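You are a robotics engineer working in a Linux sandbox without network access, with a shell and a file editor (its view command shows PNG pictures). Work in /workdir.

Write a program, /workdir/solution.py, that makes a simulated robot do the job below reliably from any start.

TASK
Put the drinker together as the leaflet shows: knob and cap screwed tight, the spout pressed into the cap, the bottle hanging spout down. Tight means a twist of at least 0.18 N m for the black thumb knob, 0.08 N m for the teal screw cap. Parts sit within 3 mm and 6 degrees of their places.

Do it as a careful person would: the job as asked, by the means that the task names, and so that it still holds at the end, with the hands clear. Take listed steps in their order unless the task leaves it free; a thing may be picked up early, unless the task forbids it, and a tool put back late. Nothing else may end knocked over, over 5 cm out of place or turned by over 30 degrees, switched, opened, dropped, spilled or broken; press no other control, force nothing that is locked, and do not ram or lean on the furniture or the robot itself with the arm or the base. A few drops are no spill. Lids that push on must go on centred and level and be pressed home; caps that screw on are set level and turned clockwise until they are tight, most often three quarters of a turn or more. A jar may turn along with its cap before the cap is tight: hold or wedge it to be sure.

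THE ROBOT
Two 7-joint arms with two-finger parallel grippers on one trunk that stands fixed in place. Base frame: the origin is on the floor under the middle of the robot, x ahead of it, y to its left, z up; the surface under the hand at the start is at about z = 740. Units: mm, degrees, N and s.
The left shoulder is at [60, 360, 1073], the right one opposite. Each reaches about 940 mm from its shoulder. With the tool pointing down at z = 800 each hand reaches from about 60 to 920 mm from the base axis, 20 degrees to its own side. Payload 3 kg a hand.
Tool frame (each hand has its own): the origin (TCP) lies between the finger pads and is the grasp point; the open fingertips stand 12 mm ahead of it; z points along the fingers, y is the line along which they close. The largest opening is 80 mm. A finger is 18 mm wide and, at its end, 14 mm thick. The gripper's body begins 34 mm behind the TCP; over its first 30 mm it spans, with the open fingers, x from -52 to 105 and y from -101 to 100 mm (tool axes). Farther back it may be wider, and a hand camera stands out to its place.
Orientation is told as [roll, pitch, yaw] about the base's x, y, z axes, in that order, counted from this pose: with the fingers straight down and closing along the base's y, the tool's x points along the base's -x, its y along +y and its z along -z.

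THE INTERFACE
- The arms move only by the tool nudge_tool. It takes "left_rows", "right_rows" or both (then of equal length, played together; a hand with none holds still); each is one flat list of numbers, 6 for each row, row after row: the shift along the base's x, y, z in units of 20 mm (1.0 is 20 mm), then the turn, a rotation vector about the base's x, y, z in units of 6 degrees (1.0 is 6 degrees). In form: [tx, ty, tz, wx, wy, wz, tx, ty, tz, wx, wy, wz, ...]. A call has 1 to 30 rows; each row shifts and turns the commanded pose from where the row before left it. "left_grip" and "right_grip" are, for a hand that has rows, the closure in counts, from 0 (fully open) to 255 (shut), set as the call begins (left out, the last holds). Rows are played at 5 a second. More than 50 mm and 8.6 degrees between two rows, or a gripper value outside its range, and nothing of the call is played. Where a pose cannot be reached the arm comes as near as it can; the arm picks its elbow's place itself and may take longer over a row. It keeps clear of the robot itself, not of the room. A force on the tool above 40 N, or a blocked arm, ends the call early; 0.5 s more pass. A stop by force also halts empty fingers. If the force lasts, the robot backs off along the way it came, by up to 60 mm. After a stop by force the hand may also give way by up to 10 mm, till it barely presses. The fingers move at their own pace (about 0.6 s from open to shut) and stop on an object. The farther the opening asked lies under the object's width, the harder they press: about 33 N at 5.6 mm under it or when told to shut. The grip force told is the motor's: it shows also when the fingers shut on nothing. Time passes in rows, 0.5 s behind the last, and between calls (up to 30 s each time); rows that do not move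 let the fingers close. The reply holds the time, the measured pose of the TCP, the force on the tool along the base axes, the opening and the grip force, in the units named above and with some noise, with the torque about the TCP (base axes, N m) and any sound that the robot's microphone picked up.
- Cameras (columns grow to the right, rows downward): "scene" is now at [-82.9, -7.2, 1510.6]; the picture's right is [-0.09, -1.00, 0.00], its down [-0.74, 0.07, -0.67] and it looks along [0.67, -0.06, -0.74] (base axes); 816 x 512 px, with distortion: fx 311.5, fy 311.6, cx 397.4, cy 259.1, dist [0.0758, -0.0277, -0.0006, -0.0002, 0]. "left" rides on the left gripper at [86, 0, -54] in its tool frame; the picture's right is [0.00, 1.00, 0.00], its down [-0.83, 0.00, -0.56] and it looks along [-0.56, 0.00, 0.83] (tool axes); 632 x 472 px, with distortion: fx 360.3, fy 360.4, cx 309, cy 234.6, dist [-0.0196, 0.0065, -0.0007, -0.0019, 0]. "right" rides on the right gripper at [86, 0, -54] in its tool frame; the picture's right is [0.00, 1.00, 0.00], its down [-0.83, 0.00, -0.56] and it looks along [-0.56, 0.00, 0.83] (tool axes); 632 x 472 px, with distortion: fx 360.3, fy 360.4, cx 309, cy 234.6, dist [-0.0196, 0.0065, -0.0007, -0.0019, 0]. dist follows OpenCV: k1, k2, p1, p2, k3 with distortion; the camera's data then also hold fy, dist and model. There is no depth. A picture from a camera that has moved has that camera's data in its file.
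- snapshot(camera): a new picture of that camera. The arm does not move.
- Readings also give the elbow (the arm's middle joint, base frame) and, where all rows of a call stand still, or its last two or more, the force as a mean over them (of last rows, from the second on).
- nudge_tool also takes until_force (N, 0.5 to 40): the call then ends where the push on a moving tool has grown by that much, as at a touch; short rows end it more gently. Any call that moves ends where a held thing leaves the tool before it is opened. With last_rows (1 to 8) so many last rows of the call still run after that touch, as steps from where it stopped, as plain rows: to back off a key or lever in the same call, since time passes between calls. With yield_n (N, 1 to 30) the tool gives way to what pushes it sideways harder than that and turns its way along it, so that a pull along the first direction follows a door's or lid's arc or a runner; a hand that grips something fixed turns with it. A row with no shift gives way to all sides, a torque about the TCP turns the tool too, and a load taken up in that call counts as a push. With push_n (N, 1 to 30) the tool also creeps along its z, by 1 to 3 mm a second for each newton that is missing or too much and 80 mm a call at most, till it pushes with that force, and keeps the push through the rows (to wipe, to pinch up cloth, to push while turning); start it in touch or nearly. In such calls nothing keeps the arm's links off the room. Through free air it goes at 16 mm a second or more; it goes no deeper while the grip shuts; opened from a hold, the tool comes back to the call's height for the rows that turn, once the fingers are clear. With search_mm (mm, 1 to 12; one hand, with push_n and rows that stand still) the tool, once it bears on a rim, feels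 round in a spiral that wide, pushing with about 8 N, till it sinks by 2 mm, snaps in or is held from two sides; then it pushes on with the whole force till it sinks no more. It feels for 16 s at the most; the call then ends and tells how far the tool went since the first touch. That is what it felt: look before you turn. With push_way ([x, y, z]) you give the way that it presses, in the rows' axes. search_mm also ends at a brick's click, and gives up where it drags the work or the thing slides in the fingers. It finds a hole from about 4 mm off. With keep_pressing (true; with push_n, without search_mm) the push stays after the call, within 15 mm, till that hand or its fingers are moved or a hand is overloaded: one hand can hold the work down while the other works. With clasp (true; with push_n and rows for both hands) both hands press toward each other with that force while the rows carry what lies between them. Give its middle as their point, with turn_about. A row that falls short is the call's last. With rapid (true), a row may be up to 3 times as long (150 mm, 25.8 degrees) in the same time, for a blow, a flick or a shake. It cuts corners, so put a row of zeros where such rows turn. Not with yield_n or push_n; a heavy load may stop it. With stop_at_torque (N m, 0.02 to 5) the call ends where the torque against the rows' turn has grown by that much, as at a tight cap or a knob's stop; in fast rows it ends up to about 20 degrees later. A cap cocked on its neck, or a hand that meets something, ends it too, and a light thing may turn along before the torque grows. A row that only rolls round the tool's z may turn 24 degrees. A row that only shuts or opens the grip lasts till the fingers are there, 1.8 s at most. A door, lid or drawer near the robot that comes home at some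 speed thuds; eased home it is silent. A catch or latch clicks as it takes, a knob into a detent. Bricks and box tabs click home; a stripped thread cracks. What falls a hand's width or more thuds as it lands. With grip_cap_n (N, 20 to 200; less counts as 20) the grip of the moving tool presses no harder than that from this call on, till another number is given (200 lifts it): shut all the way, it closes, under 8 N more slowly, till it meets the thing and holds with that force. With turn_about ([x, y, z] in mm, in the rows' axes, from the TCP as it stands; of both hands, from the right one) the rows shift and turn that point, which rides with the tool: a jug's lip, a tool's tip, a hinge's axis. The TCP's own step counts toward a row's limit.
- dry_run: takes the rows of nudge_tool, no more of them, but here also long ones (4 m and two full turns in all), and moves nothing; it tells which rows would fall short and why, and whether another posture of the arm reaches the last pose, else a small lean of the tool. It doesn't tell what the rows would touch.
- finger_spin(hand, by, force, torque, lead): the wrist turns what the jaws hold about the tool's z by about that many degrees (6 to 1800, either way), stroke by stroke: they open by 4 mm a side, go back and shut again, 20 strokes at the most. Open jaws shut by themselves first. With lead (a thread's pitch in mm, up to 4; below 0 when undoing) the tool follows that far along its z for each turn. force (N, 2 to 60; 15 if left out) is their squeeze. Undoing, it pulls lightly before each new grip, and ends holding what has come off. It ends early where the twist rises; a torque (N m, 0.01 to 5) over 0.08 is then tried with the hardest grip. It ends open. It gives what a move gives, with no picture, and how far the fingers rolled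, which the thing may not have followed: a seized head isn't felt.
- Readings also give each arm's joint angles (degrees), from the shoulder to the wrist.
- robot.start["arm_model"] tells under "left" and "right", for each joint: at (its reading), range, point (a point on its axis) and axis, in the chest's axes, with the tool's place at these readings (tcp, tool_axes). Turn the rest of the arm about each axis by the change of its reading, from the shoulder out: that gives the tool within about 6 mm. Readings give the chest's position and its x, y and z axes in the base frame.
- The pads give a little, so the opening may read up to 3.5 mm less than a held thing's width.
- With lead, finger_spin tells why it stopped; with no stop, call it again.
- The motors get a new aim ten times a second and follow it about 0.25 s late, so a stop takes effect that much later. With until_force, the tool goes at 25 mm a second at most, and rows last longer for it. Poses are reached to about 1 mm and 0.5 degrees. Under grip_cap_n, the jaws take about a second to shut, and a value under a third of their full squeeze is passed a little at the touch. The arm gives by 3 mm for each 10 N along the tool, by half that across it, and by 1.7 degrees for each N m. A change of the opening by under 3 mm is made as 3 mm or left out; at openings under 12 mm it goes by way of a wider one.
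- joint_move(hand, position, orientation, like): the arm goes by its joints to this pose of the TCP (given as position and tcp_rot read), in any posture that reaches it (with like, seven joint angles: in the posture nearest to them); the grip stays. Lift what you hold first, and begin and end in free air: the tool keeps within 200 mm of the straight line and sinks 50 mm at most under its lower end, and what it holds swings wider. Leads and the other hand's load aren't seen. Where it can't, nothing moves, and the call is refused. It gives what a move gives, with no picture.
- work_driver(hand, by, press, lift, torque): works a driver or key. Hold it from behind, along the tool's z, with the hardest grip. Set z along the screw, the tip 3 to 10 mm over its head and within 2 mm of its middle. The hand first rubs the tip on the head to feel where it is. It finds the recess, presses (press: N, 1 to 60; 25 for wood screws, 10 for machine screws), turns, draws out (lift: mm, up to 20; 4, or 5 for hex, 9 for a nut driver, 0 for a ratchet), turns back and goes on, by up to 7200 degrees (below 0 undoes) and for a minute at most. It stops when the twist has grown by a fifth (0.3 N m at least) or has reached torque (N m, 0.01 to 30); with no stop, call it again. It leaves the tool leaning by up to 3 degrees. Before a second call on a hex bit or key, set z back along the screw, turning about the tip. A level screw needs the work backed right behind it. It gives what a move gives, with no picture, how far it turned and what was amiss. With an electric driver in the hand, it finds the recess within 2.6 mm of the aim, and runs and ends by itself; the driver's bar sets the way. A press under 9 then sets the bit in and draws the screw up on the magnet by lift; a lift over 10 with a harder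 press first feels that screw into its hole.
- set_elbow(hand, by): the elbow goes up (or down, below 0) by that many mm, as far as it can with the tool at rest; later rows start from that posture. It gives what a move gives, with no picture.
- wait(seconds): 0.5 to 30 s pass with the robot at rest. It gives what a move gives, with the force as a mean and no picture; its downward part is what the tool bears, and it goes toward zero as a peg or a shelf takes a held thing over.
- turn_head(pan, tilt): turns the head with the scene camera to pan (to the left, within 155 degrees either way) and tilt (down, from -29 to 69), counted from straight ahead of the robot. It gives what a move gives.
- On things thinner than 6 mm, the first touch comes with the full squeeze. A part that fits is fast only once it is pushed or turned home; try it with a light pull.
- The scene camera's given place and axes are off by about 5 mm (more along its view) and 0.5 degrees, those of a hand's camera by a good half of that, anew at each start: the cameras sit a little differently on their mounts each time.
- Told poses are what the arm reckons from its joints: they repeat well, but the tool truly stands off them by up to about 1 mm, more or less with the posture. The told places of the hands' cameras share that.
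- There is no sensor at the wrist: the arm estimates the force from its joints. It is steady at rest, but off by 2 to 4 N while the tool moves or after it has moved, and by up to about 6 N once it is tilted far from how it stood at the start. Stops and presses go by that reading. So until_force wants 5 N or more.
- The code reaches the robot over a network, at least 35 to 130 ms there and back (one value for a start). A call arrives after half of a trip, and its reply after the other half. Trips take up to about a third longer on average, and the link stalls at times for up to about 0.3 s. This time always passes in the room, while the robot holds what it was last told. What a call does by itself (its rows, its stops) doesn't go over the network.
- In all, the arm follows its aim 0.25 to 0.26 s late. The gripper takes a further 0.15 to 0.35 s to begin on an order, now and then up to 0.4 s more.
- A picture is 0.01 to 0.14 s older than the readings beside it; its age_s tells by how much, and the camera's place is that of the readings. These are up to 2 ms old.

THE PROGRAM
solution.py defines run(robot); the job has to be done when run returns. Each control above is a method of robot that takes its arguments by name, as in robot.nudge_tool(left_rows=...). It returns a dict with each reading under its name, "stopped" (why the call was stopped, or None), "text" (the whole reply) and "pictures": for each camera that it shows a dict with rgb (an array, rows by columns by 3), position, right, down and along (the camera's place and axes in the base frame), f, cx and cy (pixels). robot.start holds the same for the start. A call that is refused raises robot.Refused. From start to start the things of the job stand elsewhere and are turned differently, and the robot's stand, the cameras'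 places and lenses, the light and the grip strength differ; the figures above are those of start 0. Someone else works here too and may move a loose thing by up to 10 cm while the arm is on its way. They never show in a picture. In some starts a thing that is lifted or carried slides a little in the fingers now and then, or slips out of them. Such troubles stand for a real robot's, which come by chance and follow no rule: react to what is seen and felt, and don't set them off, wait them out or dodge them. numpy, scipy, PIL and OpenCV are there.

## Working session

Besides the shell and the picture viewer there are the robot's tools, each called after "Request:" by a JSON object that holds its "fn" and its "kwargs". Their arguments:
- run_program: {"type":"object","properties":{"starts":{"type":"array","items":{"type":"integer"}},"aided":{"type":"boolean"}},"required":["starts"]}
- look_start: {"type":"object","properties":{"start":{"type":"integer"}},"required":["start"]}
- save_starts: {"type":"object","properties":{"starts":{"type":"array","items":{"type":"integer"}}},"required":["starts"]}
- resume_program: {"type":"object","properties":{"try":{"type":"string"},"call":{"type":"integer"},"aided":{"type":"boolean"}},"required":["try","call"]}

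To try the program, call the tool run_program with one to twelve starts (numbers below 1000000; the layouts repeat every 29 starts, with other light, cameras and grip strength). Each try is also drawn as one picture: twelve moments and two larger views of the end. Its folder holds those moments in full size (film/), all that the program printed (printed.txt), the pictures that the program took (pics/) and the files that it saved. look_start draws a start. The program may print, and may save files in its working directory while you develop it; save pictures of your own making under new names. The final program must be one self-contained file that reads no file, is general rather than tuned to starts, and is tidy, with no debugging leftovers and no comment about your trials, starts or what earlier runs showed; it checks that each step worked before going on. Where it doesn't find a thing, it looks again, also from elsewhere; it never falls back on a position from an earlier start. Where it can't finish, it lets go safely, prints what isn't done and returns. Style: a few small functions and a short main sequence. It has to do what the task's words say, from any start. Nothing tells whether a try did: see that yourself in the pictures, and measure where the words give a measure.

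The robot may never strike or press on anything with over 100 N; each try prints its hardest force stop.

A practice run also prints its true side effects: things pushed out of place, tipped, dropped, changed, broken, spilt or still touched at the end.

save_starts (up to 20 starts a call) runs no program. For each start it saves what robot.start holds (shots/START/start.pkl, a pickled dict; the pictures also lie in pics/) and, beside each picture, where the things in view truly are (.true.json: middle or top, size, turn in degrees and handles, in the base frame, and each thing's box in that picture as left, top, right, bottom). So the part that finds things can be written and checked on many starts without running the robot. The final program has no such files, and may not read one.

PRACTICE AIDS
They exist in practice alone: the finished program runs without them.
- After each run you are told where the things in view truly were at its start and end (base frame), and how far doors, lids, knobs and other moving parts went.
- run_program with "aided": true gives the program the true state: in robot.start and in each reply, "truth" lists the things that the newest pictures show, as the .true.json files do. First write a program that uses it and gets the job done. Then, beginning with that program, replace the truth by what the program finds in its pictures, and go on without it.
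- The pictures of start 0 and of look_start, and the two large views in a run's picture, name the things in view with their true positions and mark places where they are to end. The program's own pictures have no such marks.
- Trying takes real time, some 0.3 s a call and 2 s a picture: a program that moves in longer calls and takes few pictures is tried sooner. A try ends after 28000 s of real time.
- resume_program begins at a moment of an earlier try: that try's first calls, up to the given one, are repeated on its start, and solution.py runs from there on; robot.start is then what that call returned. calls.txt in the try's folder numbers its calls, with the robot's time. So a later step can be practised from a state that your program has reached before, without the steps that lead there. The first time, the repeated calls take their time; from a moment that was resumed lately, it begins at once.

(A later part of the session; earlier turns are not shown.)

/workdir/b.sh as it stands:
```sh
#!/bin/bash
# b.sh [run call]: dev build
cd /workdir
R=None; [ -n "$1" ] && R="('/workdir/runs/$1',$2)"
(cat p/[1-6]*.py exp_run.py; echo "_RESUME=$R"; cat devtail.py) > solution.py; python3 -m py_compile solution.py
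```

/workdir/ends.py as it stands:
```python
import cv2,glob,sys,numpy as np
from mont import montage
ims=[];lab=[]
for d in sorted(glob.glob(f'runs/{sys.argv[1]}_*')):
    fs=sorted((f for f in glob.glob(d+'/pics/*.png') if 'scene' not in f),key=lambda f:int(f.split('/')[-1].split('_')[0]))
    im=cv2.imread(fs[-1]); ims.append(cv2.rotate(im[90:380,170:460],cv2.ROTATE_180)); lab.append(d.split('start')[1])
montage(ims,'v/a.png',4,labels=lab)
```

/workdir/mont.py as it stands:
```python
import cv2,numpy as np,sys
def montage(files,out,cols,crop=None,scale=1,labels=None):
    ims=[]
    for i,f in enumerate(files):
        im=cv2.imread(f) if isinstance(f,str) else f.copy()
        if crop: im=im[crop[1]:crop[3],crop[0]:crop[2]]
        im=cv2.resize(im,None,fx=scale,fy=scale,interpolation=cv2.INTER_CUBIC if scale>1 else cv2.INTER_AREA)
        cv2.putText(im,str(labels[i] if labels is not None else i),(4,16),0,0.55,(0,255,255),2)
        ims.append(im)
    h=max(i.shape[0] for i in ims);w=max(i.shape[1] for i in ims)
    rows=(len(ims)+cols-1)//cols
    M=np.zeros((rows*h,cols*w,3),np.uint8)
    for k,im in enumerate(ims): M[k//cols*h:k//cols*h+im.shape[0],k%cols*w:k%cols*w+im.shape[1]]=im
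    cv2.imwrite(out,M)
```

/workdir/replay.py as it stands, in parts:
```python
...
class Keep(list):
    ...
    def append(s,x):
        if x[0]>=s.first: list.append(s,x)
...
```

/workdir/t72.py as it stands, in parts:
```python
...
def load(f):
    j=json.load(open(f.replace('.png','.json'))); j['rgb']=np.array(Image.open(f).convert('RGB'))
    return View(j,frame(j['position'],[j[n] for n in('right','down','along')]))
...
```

Request:
{"fn": "run_program", "kwargs": {"starts": [813,815,817,819,821,823,826,830,831,833,836,839]}}

```text
start 813: the program ran to its end; ended at 946 s after 409 calls; force stops 0; side effects: none; picture: runs/045_start813/film.png
truly, at the start (base frame, mm): steel drip dish middle [434.0, 132.0, 764.0], turned 58.0 degrees; square wooden sleeve middle [404.0, -116.0, 785.0], turned -90.0 degrees; ring bracket middle [592.0, 301.0, 766.0], turned -96.0 degrees; drinker bottle middle [461.0, -187.0, 807.0], turned -41.0 degrees; black thumb knob middle [619.0, -47.0, 765.0], turned -31.0 degrees; teal screw cap middle [388.0, 47.0, 769.0], turned 22.0 degrees; steel spout middle [658.0, -209.0, 765.0], turned 23.0 degrees; drinker stand middle [523.0, -40.0, 814.0], turned -90.0 degrees; drinker kit board middle [523.0, -40.0, 759.0], turned -90.0 degrees; drinker leaflet middle [832.0, -20.0, 873.0], turned -96.0 degrees
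truly, at the end (base frame, mm): steel drip dish middle [507.0, -39.0, 778.0], turned -48.0 degrees; square wooden sleeve middle [561.0, -40.0, 799.0], turned 179.0 degrees; ring bracket middle [528.0, -40.0, 843.0], turned -91.0 degrees; drinker bottle middle [508.0, -40.0, 889.0], turned 0.0 degrees; black thumb knob middle [561.0, -41.0, 867.0], turned -58.0 degrees; steel spout middle [508.0, -40.0, 815.0], turned 100.0 degrees
The drinker is put together.

start 815: the program ran to its end; ended at 844 s after 385 calls; force stops 0; side effects: none; picture: runs/045_start815/film.png
truly, at the start (base frame, mm): steel drip dish middle [539.0, 148.0, 764.0], turned -56.0 degrees; square wooden sleeve middle [716.0, 201.0, 785.0], turned 78.0 degrees; ring bracket middle [647.0, 248.0, 766.0], turned -171.0 degrees; drinker bottle middle [628.0, -274.0, 807.0], turned -95.0 degrees; black thumb knob middle [537.0, 214.0, 765.0], turned 21.0 degrees; teal screw cap middle [639.0, -88.0, 769.0], turned 65.0 degrees; steel spout middle [427.0, -85.0, 765.0], turned 138.0 degrees; drinker stand middle [573.0, 10.0, 814.0], turned -90.0 degrees; drinker kit board middle [573.0, 10.0, 759.0], turned -90.0 degrees; drinker leaflet middle [871.0, -5.0, 873.0], turned -83.0 degrees
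truly, at the end (base frame, mm): steel drip dish middle [557.0, 10.0, 778.0], turned -176.0 degrees; square wooden sleeve middle [611.0, 10.0, 799.0], turned 0.0 degrees; ring bracket middle [579.0, 10.0, 843.0], turned -90.0 degrees; drinker bottle middle [557.0, 10.0, 889.0], turned 48.0 degrees; black thumb knob middle [611.0, 10.0, 867.0], turned 29.0 degrees; steel spout middle [557.0, 10.0, 815.0], turned -24.0 degrees
Trouble: the spout is no longer where it was
The drinker is put together.

start 817: the program ran to its end; ended at 934 s after 436 calls; force stops 0; side effects: none; picture: runs/045_start817/film.png
truly, at the start (base frame, mm): steel drip dish middle [793.0, -63.0, 764.0], turned -93.0 degrees; square wooden sleeve middle [619.0, 160.0, 785.0], turned -8.0 degrees; ring bracket middle [741.0, 226.0, 766.0], turned -15.0 degrees; drinker bottle middle [666.0, -107.0, 807.0], turned 140.0 degrees; black thumb knob middle [576.0, -29.0, 765.0], turned -98.0 degrees; teal screw cap middle [703.0, 137.0, 769.0], turned -33.0 degrees; steel spout middle [565.0, -105.0, 765.0], turned 19.0 degrees; drinker stand middle [673.0, 10.0, 814.0], turned -90.0 degrees; drinker kit board middle [673.0, 10.0, 759.0], turned -90.0 degrees
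truly, at the end (base frame, mm): steel drip dish middle [657.0, 10.0, 778.0], turned 56.0 degrees; square wooden sleeve middle [711.0, 9.0, 799.0], turned 89.0 degrees; ring bracket middle [678.0, 10.0, 843.0], turned -91.0 degrees; drinker bottle middle [657.0, 10.0, 889.0], turned 178.0 degrees; black thumb knob middle [711.0, 10.0, 867.0], turned -164.0 degrees; steel spout middle [657.0, 10.0, 815.0], turned 153.0 degrees
Trouble: the cap is no longer where it was
The drinker is put together.

start 819: the program ran to its end; ended at 1207 s after 621 calls; force stops 0; side effects: none; picture: runs/045_start819/film.png
truly, at the start (base frame, mm): steel drip dish middle [583.0, 239.0, 764.0], turned 153.0 degrees; square wooden sleeve middle [523.0, -150.0, 785.0], turned -149.0 degrees; ring bracket middle [424.0, 246.0, 766.0], turned -112.0 degrees; drinker bottle middle [378.0, 33.0, 807.0], turned -113.0 degrees; black thumb knob middle [516.0, 311.0, 765.0], turned -142.0 degrees; teal screw cap middle [521.0, 94.0, 769.0], turned -70.0 degrees; steel spout middle [589.0, -287.0, 765.0], turned 10.0 degrees; drinker stand middle [523.0, 10.0, 814.0], turned -90.0 degrees; drinker kit board middle [523.0, 10.0, 759.0], turned -90.0 degrees; drinker leaflet middle [813.0, -2.0, 873.0], turned -89.0 degrees
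truly, at the end (base frame, mm): steel drip dish middle [508.0, 9.0, 778.0], turned 49.0 degrees; square wooden sleeve middle [562.0, 10.0, 799.0], turned 180.0 degrees; ring bracket middle [529.0, 10.0, 843.0], turned -90.0 degrees; drinker bottle middle [508.0, 11.0, 889.0], turned 70.0 degrees; black thumb knob middle [561.0, 10.0, 867.0], turned 153.0 degrees; steel spout middle [508.0, 11.0, 815.0], turned -33.0 degrees
Trouble: the dish slipped out of the fingers
Trouble: the dish is no longer where it was
Trouble: the spout does not snap in
Trouble: the spout slipped out of the fingers
Trouble: the spout cannot be taken the right way
The drinker is put together.

start 821: the program ran to its end; ended at 879 s after 401 calls; force stops 0; side effects: none; picture: runs/045_start821/film.png
truly, at the start (base frame, mm): steel drip dish middle [515.0, 0.0, 764.0], turned -112.0 degrees; square wooden sleeve middle [577.0, 156.0, 785.0], turned -6.0 degrees; ring bracket middle [625.0, 416.0, 766.0], turned 135.0 degrees; drinker bottle middle [686.0, -127.0, 807.0], turned -46.0 degrees; black thumb knob middle [730.0, 319.0, 765.0], turned -107.0 degrees; teal screw cap middle [539.0, -163.0, 769.0], turned -36.0 degrees; steel spout middle [760.0, -34.0, 765.0], turned -164.0 degrees; drinker stand middle [623.0, 60.0, 814.0], turned -90.0 degrees; drinker kit board middle [623.0, 60.0, 759.0], turned -90.0 degrees
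truly, at the end (base frame, mm): steel drip dish middle [607.0, 60.0, 778.0], turned 173.0 degrees; square wooden sleeve middle [661.0, 59.0, 799.0], turned 179.0 degrees; ring bracket middle [628.0, 60.0, 843.0], turned -91.0 degrees; drinker bottle middle [608.0, 60.0, 889.0], turned -52.0 degrees; black thumb knob middle [661.0, 60.0, 867.0], turned -134.0 degrees; steel spout middle [608.0, 60.0, 815.0], turned 150.0 degrees
Trouble: the knob is no longer where it was
The drinker is put together.

start 823: the program ran to its end; ended at 1637 s after 893 calls; force stops 0; side effects: none; picture: runs/045_start823/film.png
truly, at the start (base frame, mm): steel drip dish middle [733.0, 5.0, 764.0], turned 96.0 degrees; square wooden sleeve middle [750.0, -143.0, 785.0], turned -148.0 degrees; ring bracket middle [629.0, 301.0, 766.0], turned -171.0 degrees; drinker bottle middle [677.0, 76.0, 807.0], turned -163.0 degrees; black thumb knob middle [754.0, 228.0, 765.0], turned 122.0 degrees; teal screw cap middle [686.0, -327.0, 769.0], turned -141.0 degrees; steel spout middle [517.0, -76.0, 765.0], turned -143.0 degrees; drinker stand middle [623.0, -40.0, 814.0], turned -90.0 degrees; drinker kit board middle [623.0, -40.0, 759.0], turned -90.0 degrees; drinker leaflet middle [912.0, -143.0, 873.0], turned -87.0 degrees
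truly, at the end (base frame, mm): steel drip dish middle [607.0, -39.0, 778.0], turned -99.0 degrees; square wooden sleeve middle [662.0, -40.0, 799.0], turned -91.0 degrees; ring bracket middle [629.0, -39.0, 843.0], turned -91.0 degrees; drinker bottle middle [608.0, -39.0, 889.0], turned 92.0 degrees; black thumb knob middle [661.0, -40.0, 867.0], turned 82.0 degrees; steel spout middle [608.0, -39.0, 815.0], turned 147.0 degrees
Trouble: the spout slipped out of the fingers
Trouble: the spout slipped out of the fingers
Trouble: the spout slipped out of the fingers
Trouble: the spout slipped out of the fingers
Trouble: the spout cannot be taken the right way
Trouble: the spout cannot be taken the right way
Trouble: the spout slipped out of the fingers
Trouble: the spout cannot be taken the right way
Trouble: the spout slipped out of the fingers
The drinker is put together.

start 826: the program ran to its end; ended at 1122 s after 542 calls; force stops 0; side effects: none; picture: runs/045_start826/film.png
truly, at the start (base frame, mm): steel drip dish middle [534.0, 261.0, 764.0], turned 4.0 degrees; square wooden sleeve middle [582.0, 351.0, 785.0], turned -73.0 degrees; ring bracket middle [535.0, 147.0, 766.0], turned -170.0 degrees; drinker bottle middle [677.0, -199.0, 807.0], turned 165.0 degrees; black thumb knob middle [669.0, 329.0, 765.0], turned -121.0 degrees; teal screw cap middle [701.0, 121.0, 769.0], turned 59.0 degrees; steel spout middle [767.0, -80.0, 765.0], turned -86.0 degrees; drinker stand middle [623.0, 10.0, 814.0], turned -90.0 degrees; drinker kit board middle [623.0, 10.0, 759.0], turned -90.0 degrees
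truly, at the end (base frame, mm): steel drip dish middle [608.0, 10.0, 778.0], turned -152.0 degrees; square wooden sleeve middle [662.0, 9.0, 799.0], turned 179.0 degrees; ring bracket middle [629.0, 10.0, 843.0], turned -91.0 degrees; drinker bottle middle [608.0, 10.0, 889.0], turned 131.0 degrees; black thumb knob middle [661.0, 10.0, 867.0], turned -163.0 degrees; steel spout middle [608.0, 10.0, 815.0], turned -180.0 degrees
Trouble: the dish slipped out of the fingers
Trouble: the sleeve slipped out of the fingers
Trouble: the knob slipped out of the fingers
The drinker is put together.

start 830: the program ran to its end; ended at 1015 s after 461 calls; force stops 0; side effects: none; picture: runs/045_start830/film.png
truly, at the start (base frame, mm): steel drip dish middle [571.0, 176.0, 764.0], turned -108.0 degrees; square wooden sleeve middle [434.0, -29.0, 785.0], turned -95.0 degrees; ring bracket middle [658.0, 353.0, 766.0], turned -97.0 degrees; drinker bottle middle [577.0, -128.0, 807.0], turned -86.0 degrees; black thumb knob middle [577.0, 349.0, 765.0], turned 2.0 degrees; teal screw cap middle [705.0, -125.0, 769.0], turned 90.0 degrees; steel spout middle [704.0, 80.0, 765.0], turned 11.0 degrees; drinker stand middle [573.0, 60.0, 814.0], turned -90.0 degrees; drinker kit board middle [573.0, 60.0, 759.0], turned -90.0 degrees
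truly, at the end (base frame, mm): steel drip dish middle [557.0, 61.0, 778.0], turned 131.0 degrees; square wooden sleeve middle [611.0, 59.0, 799.0], turned -91.0 degrees; ring bracket middle [578.0, 60.0, 843.0], turned -91.0 degrees; drinker bottle middle [558.0, 61.0, 889.0], turned -147.0 degrees; black thumb knob middle [611.0, 59.0, 867.0], turned 5.0 degrees; teal screw cap middle [558.0, 61.0, 840.0], turned 34.0 degrees; steel spout middle [558.0, 61.0, 815.0], turned -59.0 degrees
Trouble: the knob slipped out of the fingers
Trouble: the spout is no longer where it was
The drinker is put together.

start 831: the program ran to its end; ended at 838 s after 372 calls; force stops 0; side effects: none; picture: runs/045_start831/film.png
truly, at the start (base frame, mm): steel drip dish middle [440.0, 107.0, 764.0], turned -64.0 degrees; square wooden sleeve middle [510.0, 223.0, 785.0], turned 91.0 degrees; ring bracket middle [394.0, -77.0, 754.0], turned 90.0 degrees; drinker bottle middle [499.0, -334.0, 807.0], turned -14.0 degrees; black thumb knob middle [557.0, 296.0, 765.0], turned -145.0 degrees; teal screw cap middle [646.0, 57.0, 769.0], turned -127.0 degrees; steel spout middle [582.0, -197.0, 765.0], turned 32.0 degrees; drinker stand middle [523.0, -40.0, 814.0], turned -90.0 degrees; drinker kit board middle [523.0, -40.0, 759.0], turned -90.0 degrees; drinker leaflet middle [817.0, -67.0, 873.0], turned -95.0 degrees
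truly, at the end (base frame, mm): steel drip dish middle [507.0, -40.0, 778.0], turned -169.0 degrees; square wooden sleeve middle [561.0, -40.0, 799.0], turned 89.0 degrees; ring bracket middle [529.0, -40.0, 843.0], turned -91.0 degrees; drinker bottle middle [508.0, -40.0, 889.0], turned -65.0 degrees; black thumb knob middle [561.0, -40.0, 867.0], turned 131.0 degrees; steel spout middle [508.0, -40.0, 815.0], turned 115.0 degrees
The drinker is put together.

start 833: the program ran to its end; ended at 1104 s after 485 calls; force stops 0; side effects: none; picture: runs/045_start833/film.png
truly, at the start (base frame, mm): steel drip dish middle [726.0, 96.0, 764.0], turned 94.0 degrees; square wooden sleeve middle [644.0, 191.0, 785.0], turned 71.0 degrees; ring bracket middle [562.0, 237.0, 773.0], turned -174.0 degrees; drinker bottle middle [702.0, -198.0, 807.0], turned -94.0 degrees; black thumb knob middle [817.0, 272.0, 748.0], turned 109.0 degrees; teal screw cap middle [508.0, -196.0, 769.0], turned 120.0 degrees; steel spout middle [621.0, -200.0, 765.0], turned 73.0 degrees; drinker stand middle [623.0, 10.0, 814.0], turned -90.0 degrees; drinker kit board middle [623.0, 10.0, 759.0], turned -90.0 degrees
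truly, at the end (base frame, mm): steel drip dish middle [609.0, 11.0, 778.0], turned -55.0 degrees; square wooden sleeve middle [661.0, 10.0, 799.0], turned -1.0 degrees; ring bracket middle [629.0, 10.0, 843.0], turned -91.0 degrees; drinker bottle middle [608.0, 10.0, 889.0], turned 48.0 degrees; black thumb knob middle [661.0, 10.0, 867.0], turned 138.0 degrees; steel spout middle [608.0, 10.0, 815.0], turned 153.0 degrees
Trouble: the bracket is no longer where it was
The drinker is put together.

start 836: the program ran to its end; ended at 907 s after 396 calls; force stops 0; side effects: none; picture: runs/045_start836/film.png
truly, at the start (base frame, mm): steel drip dish middle [463.0, -63.0, 764.0], turned 46.0 degrees; square wooden sleeve middle [466.0, 20.0, 785.0], turned 20.0 degrees; ring bracket middle [586.0, 82.0, 771.0], turned 158.0 degrees; drinker bottle middle [455.0, -197.0, 807.0], turned -68.0 degrees; black thumb knob middle [455.0, 180.0, 765.0], turned -74.0 degrees; teal screw cap middle [461.0, 111.0, 769.0], turned -80.0 degrees; steel spout middle [603.0, -379.0, 765.0], turned -95.0 degrees; drinker stand middle [573.0, -40.0, 814.0], turned -90.0 degrees; drinker kit board middle [573.0, -40.0, 759.0], turned -90.0 degrees; drinker leaflet middle [884.0, -71.0, 873.0], turned -91.0 degrees
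truly, at the end (base frame, mm): steel drip dish middle [557.0, -41.0, 778.0], turned 155.0 degrees; square wooden sleeve middle [611.0, -39.0, 799.0], turned 0.0 degrees; ring bracket middle [578.0, -39.0, 843.0], turned -90.0 degrees; drinker bottle middle [557.0, -39.0, 889.0], turned 13.0 degrees; black thumb knob middle [611.0, -39.0, 867.0], turned -127.0 degrees; steel spout middle [557.0, -39.0, 815.0], turned 79.0 degrees
Trouble: the dish is no longer where it was
The drinker is put together.

start 839: the program ran to its end; ended at 832 s after 371 calls; force stops 0; side effects: none; picture: runs/045_start839/film.png
truly, at the start (base frame, mm): steel drip dish middle [682.0, 0.0, 764.0], turned 162.0 degrees; square wooden sleeve middle [629.0, 380.0, 785.0], turned 87.0 degrees; ring bracket middle [544.0, 198.0, 766.0], turned 54.0 degrees; drinker bottle middle [609.0, -272.0, 807.0], turned 45.0 degrees; black thumb knob middle [546.0, -34.0, 765.0], turned -113.0 degrees; teal screw cap middle [634.0, -109.0, 769.0], turned 135.0 degrees; steel spout middle [507.0, -189.0, 765.0], turned -164.0 degrees; drinker stand middle [573.0, 60.0, 814.0], turned -90.0 degrees; drinker kit board middle [573.0, 60.0, 759.0], turned -90.0 degrees
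truly, at the end (base frame, mm): steel drip dish middle [558.0, 60.0, 778.0], turned -65.0 degrees; square wooden sleeve middle [611.0, 60.0, 799.0], turned 89.0 degrees; ring bracket middle [578.0, 60.0, 843.0], turned -91.0 degrees; drinker bottle middle [557.0, 60.0, 889.0], turned -120.0 degrees; black thumb knob middle [611.0, 60.0, 867.0], turned 143.0 degrees; steel spout middle [557.0, 60.0, 815.0], turned 173.0 degrees
The drinker is put together.
```

```bash
cd /workdir; python3 ends.py 045; python3 t62.py 045 2>&1 | tail -14; wc -l runs/045_start823/calls.txt; ls runs/045_start823 runs/045_start823/film | head -30
```

```text
045_start813 0.49 0.60 bracket yaw -0.6 ring [-15.9   0.1 101.8] bottle off [ 1.3 -0.6 -2.9] tilt 0.2
045_start815 0.46 0.69 bracket yaw -0.2 ring [-15.8  -0.1 101.9] bottle off [-0.1 -0.  -2.4] tilt 0.2
045_start817 0.50 0.58 bracket yaw -0.0 ring [-15.8  -0.3 102.5] bottle off [ 0.1 -0.2 -3. ] tilt 0.1
045_start819 0.54 0.78 bracket yaw -0.2 ring [-15.5   0.4 102.2] bottle off [ 0.7  1.1 -1.4] tilt 0.1
045_start821 0.58 0.77 bracket yaw -0.1 ring [-15.8  -0.3 101.4] bottle off [ 1.6 -0.5 -0.3] tilt 0.1
045_start823 0.50 0.62 bracket yaw -0.9 ring [-15.9   0.4 101.9] bottle off [ 1.1 -0.3 -0.2] tilt 0.4
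045_start826 0.57 0.69 bracket yaw -1.0 ring [-15.7  -0.1 101.8] bottle off [ 1.  -0.6 -2.1] tilt 0.3
045_start830 0.47 0.58 bracket yaw -0.8 ring [-16.2  -0.  102.3] bottle off [ 1.2  1.1 -1.3] tilt 0.7
045_start831 0.58 0.67 bracket yaw -0.7 ring [-15.8   0.4 101.9] bottle off [ 1.  -0.6 -1. ] tilt 0.2
045_start833 0.58 0.75 bracket yaw -0.9 ring [-15.8  -0.  101.7] bottle off [ 1.2 -0.8 -0.8] tilt 0.2
045_start836 0.46 0.60 bracket yaw -0.7 ring [-15.6   0.5 102. ] bottle off [ 0.1  0.5 -1.8] tilt 0.9
045_start839 0.50 0.65 bracket yaw -0.1 ring [-15.7   0.1 102.4] bottle off [ 0.3  0.2 -1.4] tilt 0.2
893 runs/045_start823/calls.txt
runs/045_start823:
calls.txt
film
film.png
pics
printed.txt
solution.py

runs/045_start823/film:
00_0s.png
01_44s.png
02_90s.png
03_150s.png
04_209s.png
05_294s.png
06_505s.png
07_755s.png
08_987s.png
09_1222s.png
10_1428s.png
11_1637s.png
```

View /workdir/v/a.png

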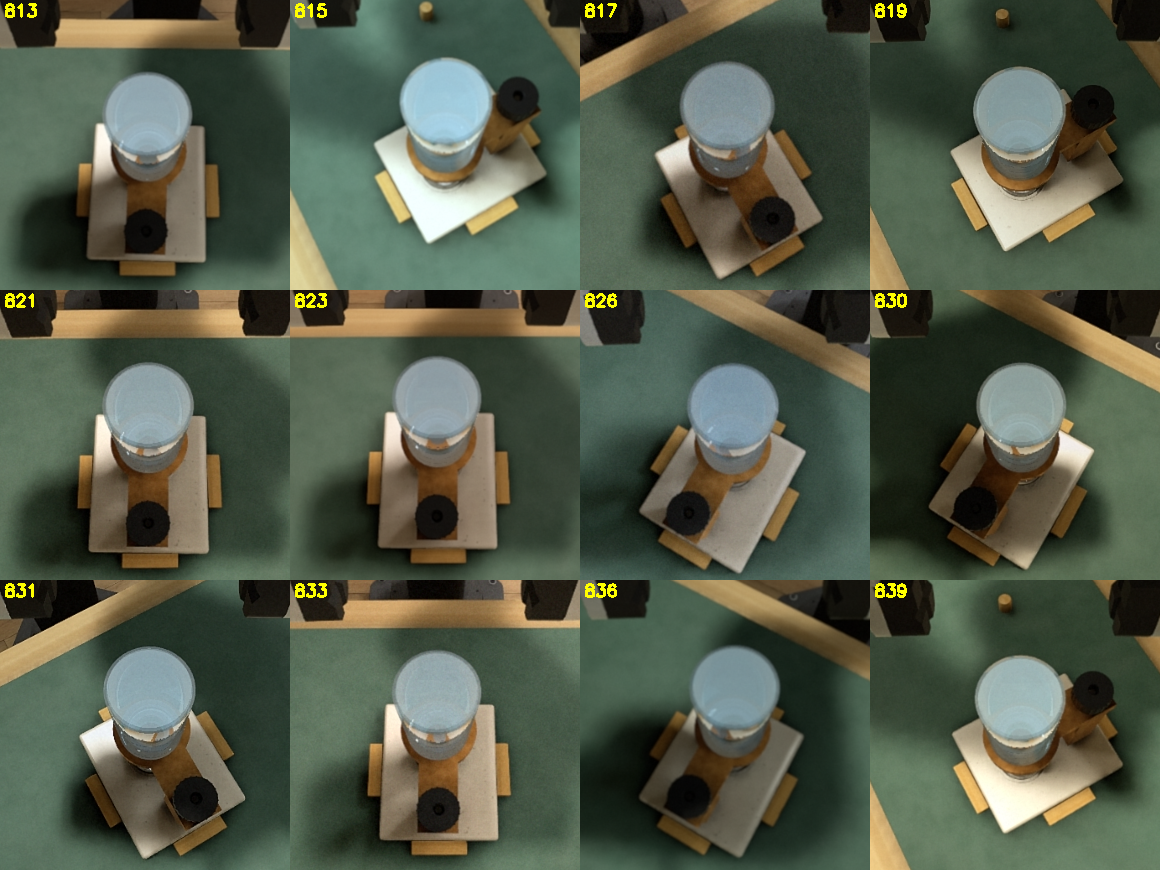

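View /workdir/runs/045_start823/film.png

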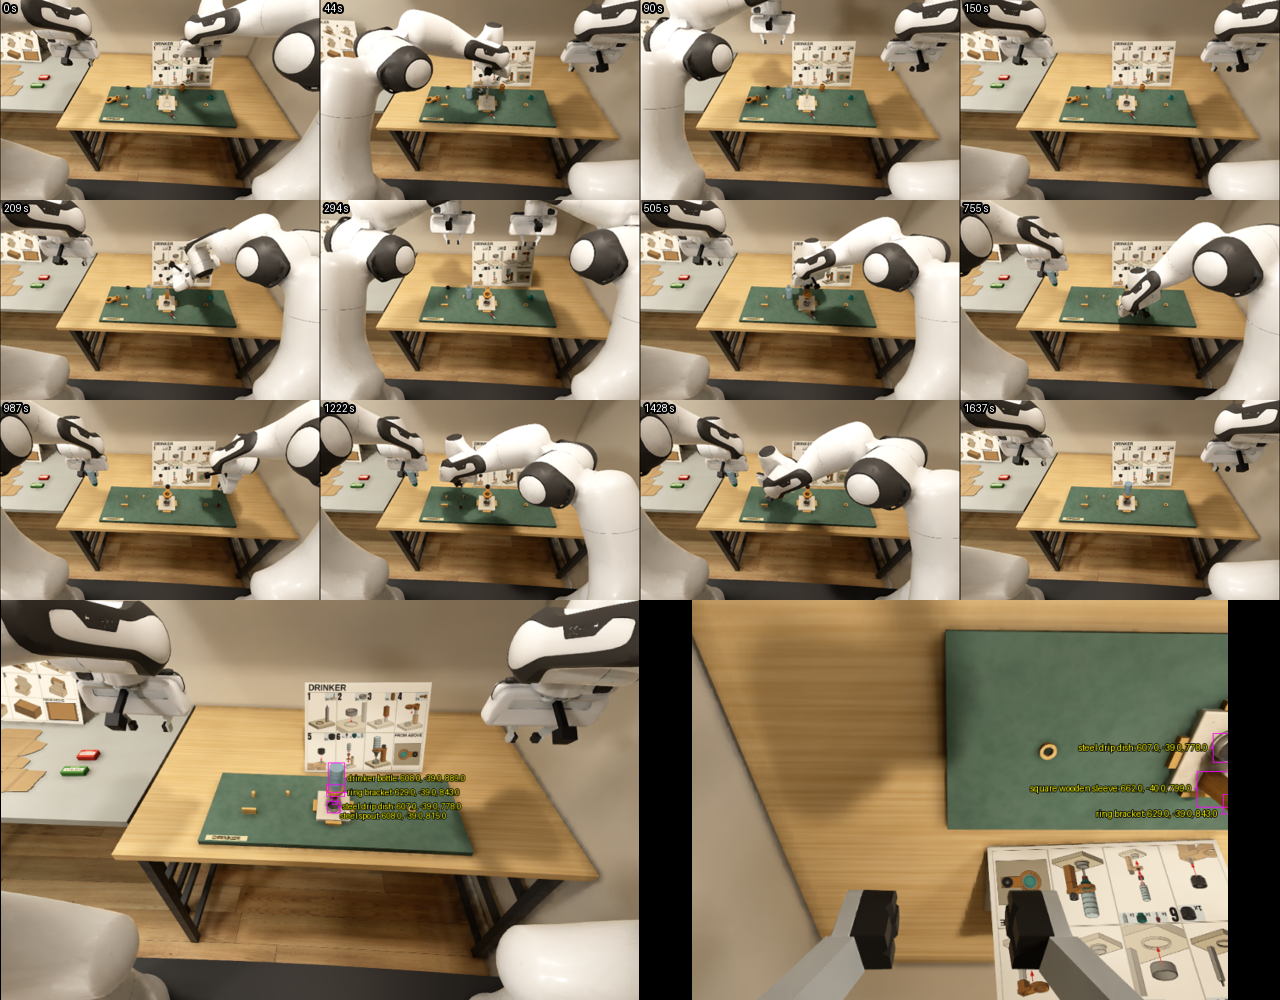

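```bash
cd /workdir; cat > t82.py <<'E'
import glob,cv2,sys,json,numpy as np
from mont import montage
d=sys.argv[1]; a,b=int(sys.argv[2]),int(sys.argv[3])
num=lambda f:int(f.split('/')[-1].split('_')[0])
fs=sorted((f for f in glob.glob(d+'/pics/*.png') if 'scene' not in f and a<=num(f)<=b),key=num)
ims=[];lab=[]
for f in fs:
    j=json.load(open(f.replace('.png','.json')))
    if j['position'][2]>900: continue
    ims.append(cv2.resize(cv2.rotate(cv2.imread(f)[190:430,190:430],cv2.ROTATE_180),None,fx=.85,fy=.85)); lab.append(f"{num(f)} {np.round(j['position']).astype(int).tolist()}".replace(' ',''))
print(len(fs),len(ims)); montage(ims[:48],'v/a.png',8,labels=lab[:48])
E
python3 t82.py runs/045_start823 380 1200
```

```text
111 33
```

View /workdir/v/a.png

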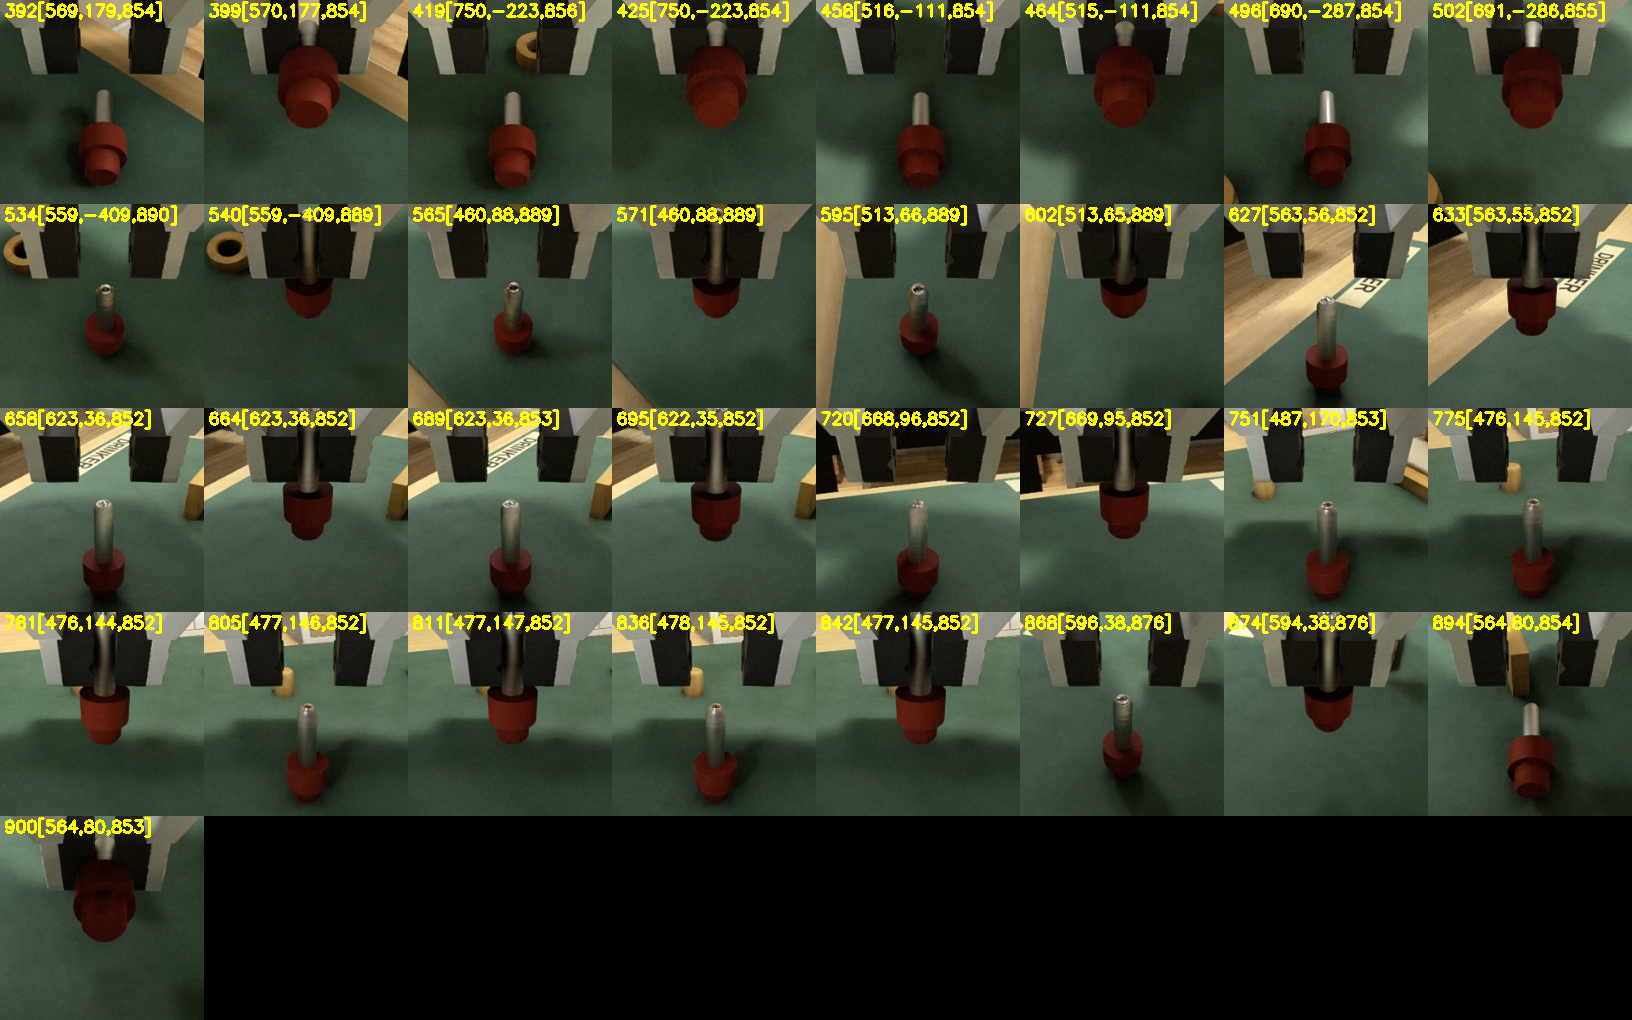

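```bash
cd /workdir; python3 - <<'E'
import glob,cv2,json,numpy as np
from mont import montage
num=lambda f:int(f.split('/')[-1].split('_')[0])
d='runs/045_start823'
fs=sorted((f for f in glob.glob(d+'/pics/*.png') if 'scene' not in f and 399<=num(f)<=532),key=num)
ims=[];lab=[]
for f in fs:
    j=json.load(open(f.replace('.png','.json')))
    ims.append(cv2.resize(cv2.rotate(cv2.imread(f)[40:430,120:510],cv2.ROTATE_180),None,fx=.52,fy=.52)); lab.append(f"{f.split('/')[-1][:5]} {j.get('time_s',0):.0f}s")
montage(ims,'v/a.png',8,labels=lab)
E
sed -n '358,400p' runs/045_start823/calls.txt | tr '\n' ';'
```

```text
358 805.6 s nudge_tool;359 807.9 s joint_move;360 808.9 s wait;361 809.0 s snapshot;362 810.6 s joint_move;363 811.6 s wait;364 811.7 s snapshot;365 814.5 s joint_move;366 815.6 s wait;367 815.6 s snapshot;368 821.3 s joint_move;369 822.3 s wait;370 822.4 s snapshot;371 824.8 s nudge_tool;372 827.1 s joint_move;373 828.1 s joint_move;374 829.2 s wait;375 829.2 s snapshot;376 830.2 s joint_move;377 831.9 s nudge_tool;378 832.9 s nudge_tool;379 834.0 s nudge_tool;380 835.1 s wait;381 835.1 s snapshot;382 836.8 s nudge_tool;383 842.0 s joint_move;384 843.1 s nudge_tool;385 844.9 s joint_move;386 846.8 s joint_move;387 848.6 s joint_move;388 849.7 s wait;389 849.7 s snapshot;390 854.0 s joint_move;391 855.0 s nudge_tool;392 859.4 s joint_move;393 860.5 s wait;394 860.5 s snapshot;395 862.7 s joint_move;396 864.6 s joint_move;397 866.4 s joint_move;398 867.2 s joint_move;399 868.7 s joint_move;400 869.8 s wait;
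```

View /workdir/v/a.png

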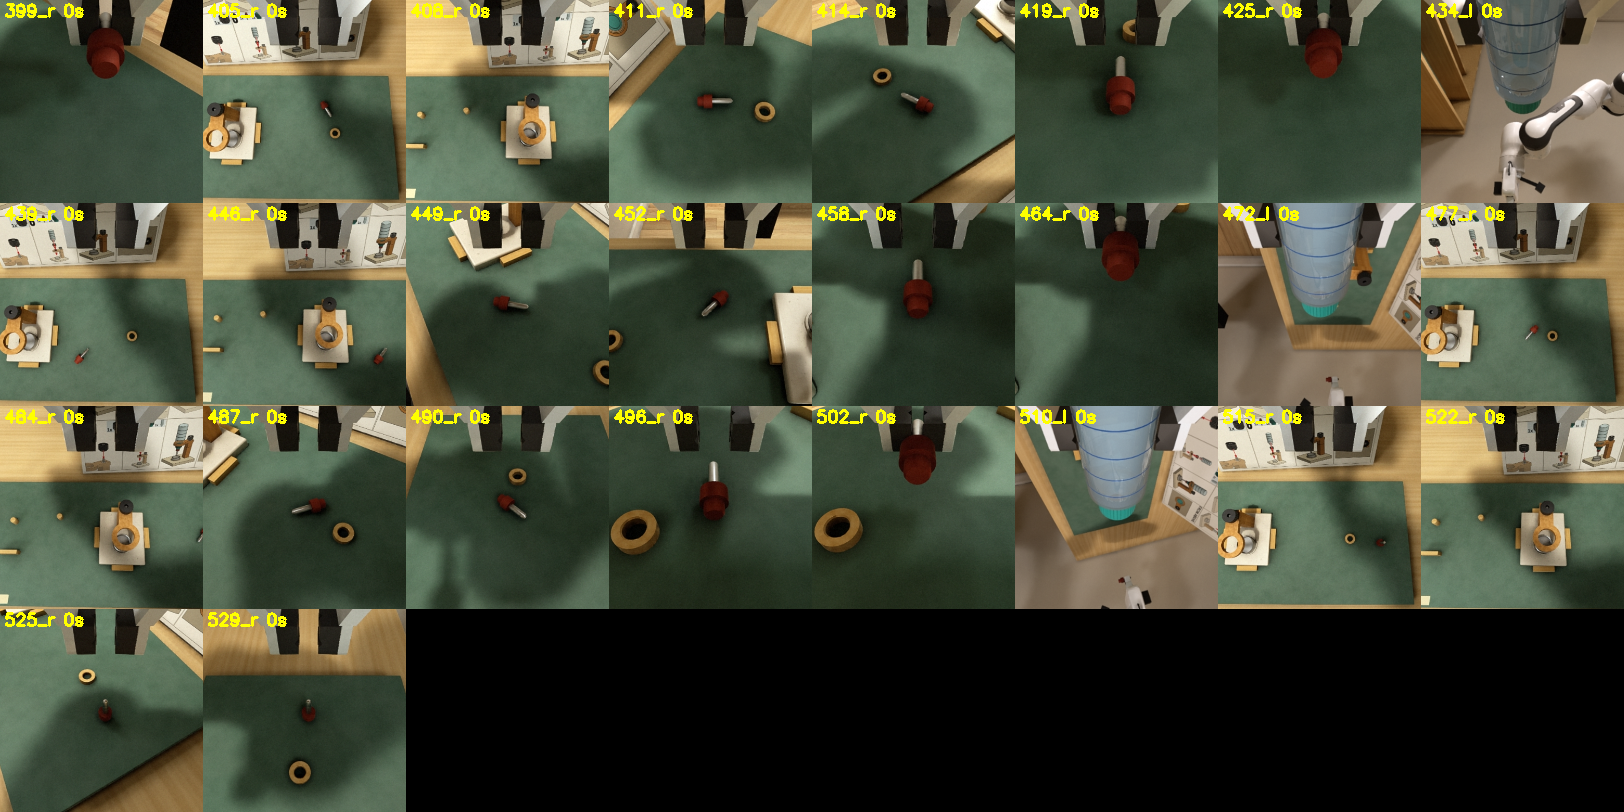

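```bash
cd /workdir; : > exp_run.py; ./b.sh
```

```text
(no output)
```

Request:
{"fn": "run_program", "kwargs": {"starts": [823,819], "aided": true}}

```text
start 823: the program ran to its end; ended at 926 s after 444 calls; force stops 0; side effects: none; picture: runs/046_start823/film.png
truly, at the start (base frame, mm): steel drip dish middle [733.0, 5.0, 764.0], turned 96.0 degrees; square wooden sleeve middle [750.0, -143.0, 785.0], turned -148.0 degrees; ring bracket middle [629.0, 301.0, 766.0], turned -171.0 degrees; drinker bottle middle [677.0, 76.0, 807.0], turned -163.0 degrees; black thumb knob middle [754.0, 228.0, 765.0], turned 122.0 degrees; teal screw cap middle [686.0, -327.0, 769.0], turned -141.0 degrees; steel spout middle [517.0, -76.0, 765.0], turned -143.0 degrees; drinker stand middle [623.0, -40.0, 814.0], turned -90.0 degrees; drinker kit board middle [623.0, -40.0, 759.0], turned -90.0 degrees; drinker leaflet middle [912.0, -143.0, 873.0], turned -87.0 degrees
truly, at the end (base frame, mm): steel drip dish middle [607.0, -39.0, 778.0], turned 133.0 degrees; square wooden sleeve middle [662.0, -40.0, 799.0], turned 179.0 degrees; ring bracket middle [629.0, -40.0, 843.0], turned -91.0 degrees; drinker bottle middle [608.0, -40.0, 889.0], turned 94.0 degrees; black thumb knob middle [661.0, -40.0, 867.0], turned 83.0 degrees; steel spout middle [608.0, -40.0, 815.0], turned 115.0 degrees
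Trouble: the dish slipped out of the fingers
The drinker is put together.
real 1151s cpu 83s

start 819: the program ran to its end; ended at 913 s after 433 calls; force stops 0; side effects: none; picture: runs/046_start819/film.png
truly, at the start (base frame, mm): steel drip dish middle [583.0, 239.0, 764.0], turned 153.0 degrees; square wooden sleeve middle [523.0, -150.0, 785.0], turned -149.0 degrees; ring bracket middle [424.0, 246.0, 766.0], turned -112.0 degrees; drinker bottle middle [378.0, 33.0, 807.0], turned -113.0 degrees; black thumb knob middle [516.0, 311.0, 765.0], turned -142.0 degrees; teal screw cap middle [521.0, 94.0, 769.0], turned -70.0 degrees; steel spout middle [589.0, -287.0, 765.0], turned 10.0 degrees; drinker stand middle [523.0, 10.0, 814.0], turned -90.0 degrees; drinker kit board middle [523.0, 10.0, 759.0], turned -90.0 degrees; drinker leaflet middle [813.0, -2.0, 873.0], turned -89.0 degrees
truly, at the end (base frame, mm): steel drip dish middle [508.0, 10.0, 778.0], turned 31.0 degrees; square wooden sleeve middle [562.0, 10.0, 799.0], turned 180.0 degrees; ring bracket middle [529.0, 10.0, 843.0], turned -90.0 degrees; drinker bottle middle [508.0, 11.0, 889.0], turned 45.0 degrees; black thumb knob middle [561.0, 10.0, 867.0], turned 152.0 degrees; steel spout middle [508.0, 11.0, 815.0], turned 162.0 degrees
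The drinker is put together.
real 1088s cpu 85s
```

```bash
cd /workdir; for d in runs/035_* runs/04[346]_*; do echo -n "$d: "; awk '/in hand spout/{f=1} f&&/op [0-9.]+/{match($0,/ op [0-9.]+/); v=substr($0,RSTART+4,RLENGTH-4); if (v+0<8) printf "%s ", v}' $d/trace.txt; echo; done; awk '$1>=400 && $1<=495' runs/045_start823/calls.txt | awk '{printf "%s:%s ", $1, substr($4,1,3)}'; echo; cat > solution.py <<'E'
def run(robot):
    print(robot.start["text"][-1500:])
    print({k: robot.start[k] for k in ("right_opening", "right_gripper_force", "stopped")}, robot.start.get("heard"))
    r = robot.snapshot(camera="right")
    print([(t["name"], t["centre"]) for t in r.get("truth", []) if "spout" in t["name"]])
E
```

```text
runs/035_start353: 5.9 5.9 5.9 5.9 5.9 5.9 5.9 5.9 
runs/035_start401: 6.0 6.0 6.0 6.0 6.0 6.0 6.0 6.0 6.0 
runs/035_start406: 6.0 6.0 6.0 6.0 6.2 6.2 6.2 6.2 6.2 6.2 6.2 6.2 6.2 6.2 
runs/035_start411: 6.2 6.2 6.2 6.2 6.2 6.2 6.2 6.2 
runs/035_start416: 6.4 6.4 6.4 6.4 6.4 6.4 6.4 6.5 
runs/035_start421: 6.1 0.0 6.1 6.1 6.1 6.1 6.1 6.1 6.1 6.1 6.1 6.1 
runs/035_start426: 6.0 6.0 6.0 6.0 6.0 6.0 6.0 6.0 
runs/035_start431: 6.0 6.0 6.0 6.0 6.0 6.0 6.0 6.2 
runs/043_start507: 5.9 5.9 5.9 5.9 5.9 5.9 5.9 5.9 5.9 5.9 5.9 
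runs/043_start511: 6.1 6.1 6.1 6.1 6.1 6.1 6.1 6.1 6.1 6.1 6.1 
runs/043_start543: 5.9 5.9 5.9 5.9 5.9 5.9 5.9 5.9 
runs/044_start572: 6.2 6.2 6.2 6.2 6.2 6.2 6.2 6.2 
runs/044_start688: 6.1 6.1 6.1 6.1 6.1 6.1 6.1 6.1 
runs/046_start819: 5.9 5.9 5.9 5.9 5.9 5.9 5.9 5.9 5.9 
runs/046_start823: 6.1 6.1 6.1 6.1 6.4 6.4 6.4 6.4 6.1 6.1 6.1 6.1 6.1 6.1 6.1 
400:wai 401:sna 402:joi 403:wai 404:sna 405:joi 406:wai 407:sna 408:nud 409:joi 410:joi 411:wai 412:sna 413:joi 414:nud 415:nud 416:nud 417:wai 418:sna 419:nud 420:joi 421:nud 422:joi 423:joi 424:joi 425:wai 426:sna 427:joi 428:nud 429:joi 430:wai 431:sna 432:joi 433:joi 434:joi 435:joi 436:joi 437:wai 438:sna 439:joi 440:wai 441:sna 442:joi 443:wai 444:sna 445:nud 446:joi 447:joi 448:wai 449:sna 450:joi 451:nud 452:nud 453:nud 454:wai 455:sna 456:nud 457:joi 458:nud 459:joi 460:joi 461:joi 462:wai 463:sna 464:joi 465:nud 466:joi 467:wai 468:sna 469:joi 470:joi 471:joi 472:joi 473:joi 474:wai 475:sna 476:joi 477:wai 478:sna 479:joi 480:wai 481:sna 482:nud 483:joi 484:joi 485:wai 486:sna 487:joi 488:nud 489:nud 490:nud 491:wai 492:sna 493:nud 494:joi 495:joi 
```

Request:
{"fn": "resume_program", "kwargs": {"try": "045_start823", "call": 383, "aided": true}}

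```text
start 823: the program ran to its end; ended at 842 s after 1 calls; force stops 0; side effects: drinker bottle is still touched; drinker spout is still touched; picture: runs/047_start823/film.png
truly, at the start (base frame, mm): steel drip dish middle [733.0, 5.0, 764.0], turned 96.0 degrees; square wooden sleeve middle [750.0, -143.0, 785.0], turned -148.0 degrees; ring bracket middle [629.0, 301.0, 766.0], turned -171.0 degrees; drinker bottle middle [677.0, 76.0, 807.0], turned -163.0 degrees; black thumb knob middle [754.0, 228.0, 765.0], turned 122.0 degrees; teal screw cap middle [686.0, -327.0, 769.0], turned -141.0 degrees; steel spout middle [517.0, -76.0, 765.0], turned -143.0 degrees; drinker stand middle [623.0, -40.0, 814.0], turned -90.0 degrees; drinker kit board middle [623.0, -40.0, 759.0], turned -90.0 degrees; drinker leaflet middle [912.0, -143.0, 873.0], turned -87.0 degrees
truly, at the end (base frame, mm): steel drip dish middle [607.0, -39.0, 778.0], turned -99.0 degrees; square wooden sleeve middle [662.0, -40.0, 799.0], turned -91.0 degrees; ring bracket middle [629.0, -39.0, 843.0], turned -91.0 degrees; drinker bottle middle [624.0, 380.0, 949.0], turned 120.0 degrees; black thumb knob middle [661.0, -40.0, 867.0], turned 82.0 degrees; teal screw cap middle [625.0, 380.0, 901.0], turned 70.0 degrees; steel spout middle [616.0, -420.0, 965.0], turned 93.0 degrees; drinker leaflet middle [912.0, -143.0, 873.0], turned -87.0 degrees; drinker stand middle [623.0, -40.0, 814.0], turned -91.0 degrees; drinker kit board middle [623.0, -40.0, 759.0], turned -90.0 degrees
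time_s: 842.0
left_position: [623.4, 379.9, 971.8]
left_tcp_rot: [-0.1, -0.2, 0.1]
left_ft_force: [-1.3, 1.1, 2.1]
left_moment: [0.0, -0.2, 0.18]
left_opening: 41.0
left_gripper_force: 22.9
left_joint angles: [3.0, 9.4, -5.2, 122.2, 1.2, 48.2, -2.8]
left_elbow: [193.0, 360.0, 1371.0]
right_position: [623.4, -420.2, 972.6]
right_tcp_rot: [-0.1, 0.2, 0.3]
right_ft_force: [-0.2, -0.8, -1.0]
right_moment: [0.21, 0.02, 0.19]
right_opening: 6.1
right_gripper_force: 23.4
right_joint angles: [-3.0, 9.9, -3.1, 121.2, 0.5, 49.1, -6.7]
right_elbow: [195.0, -372.0, 1370.1]
chest position: [-0.0, -0.1, 1072.9]
chest axes: [[1.0, 0.0, 0.0], [0.0, 1.0, 0.0], [0.0, 0.0, 1.0]]
head pan, tilt: [3.1, 46.4]
{'right_opening': 6.1, 'right_gripper_force': 23.4, 'stopped': None} None
[('steel spout', [616.0, -420.0, 965.0])]
```

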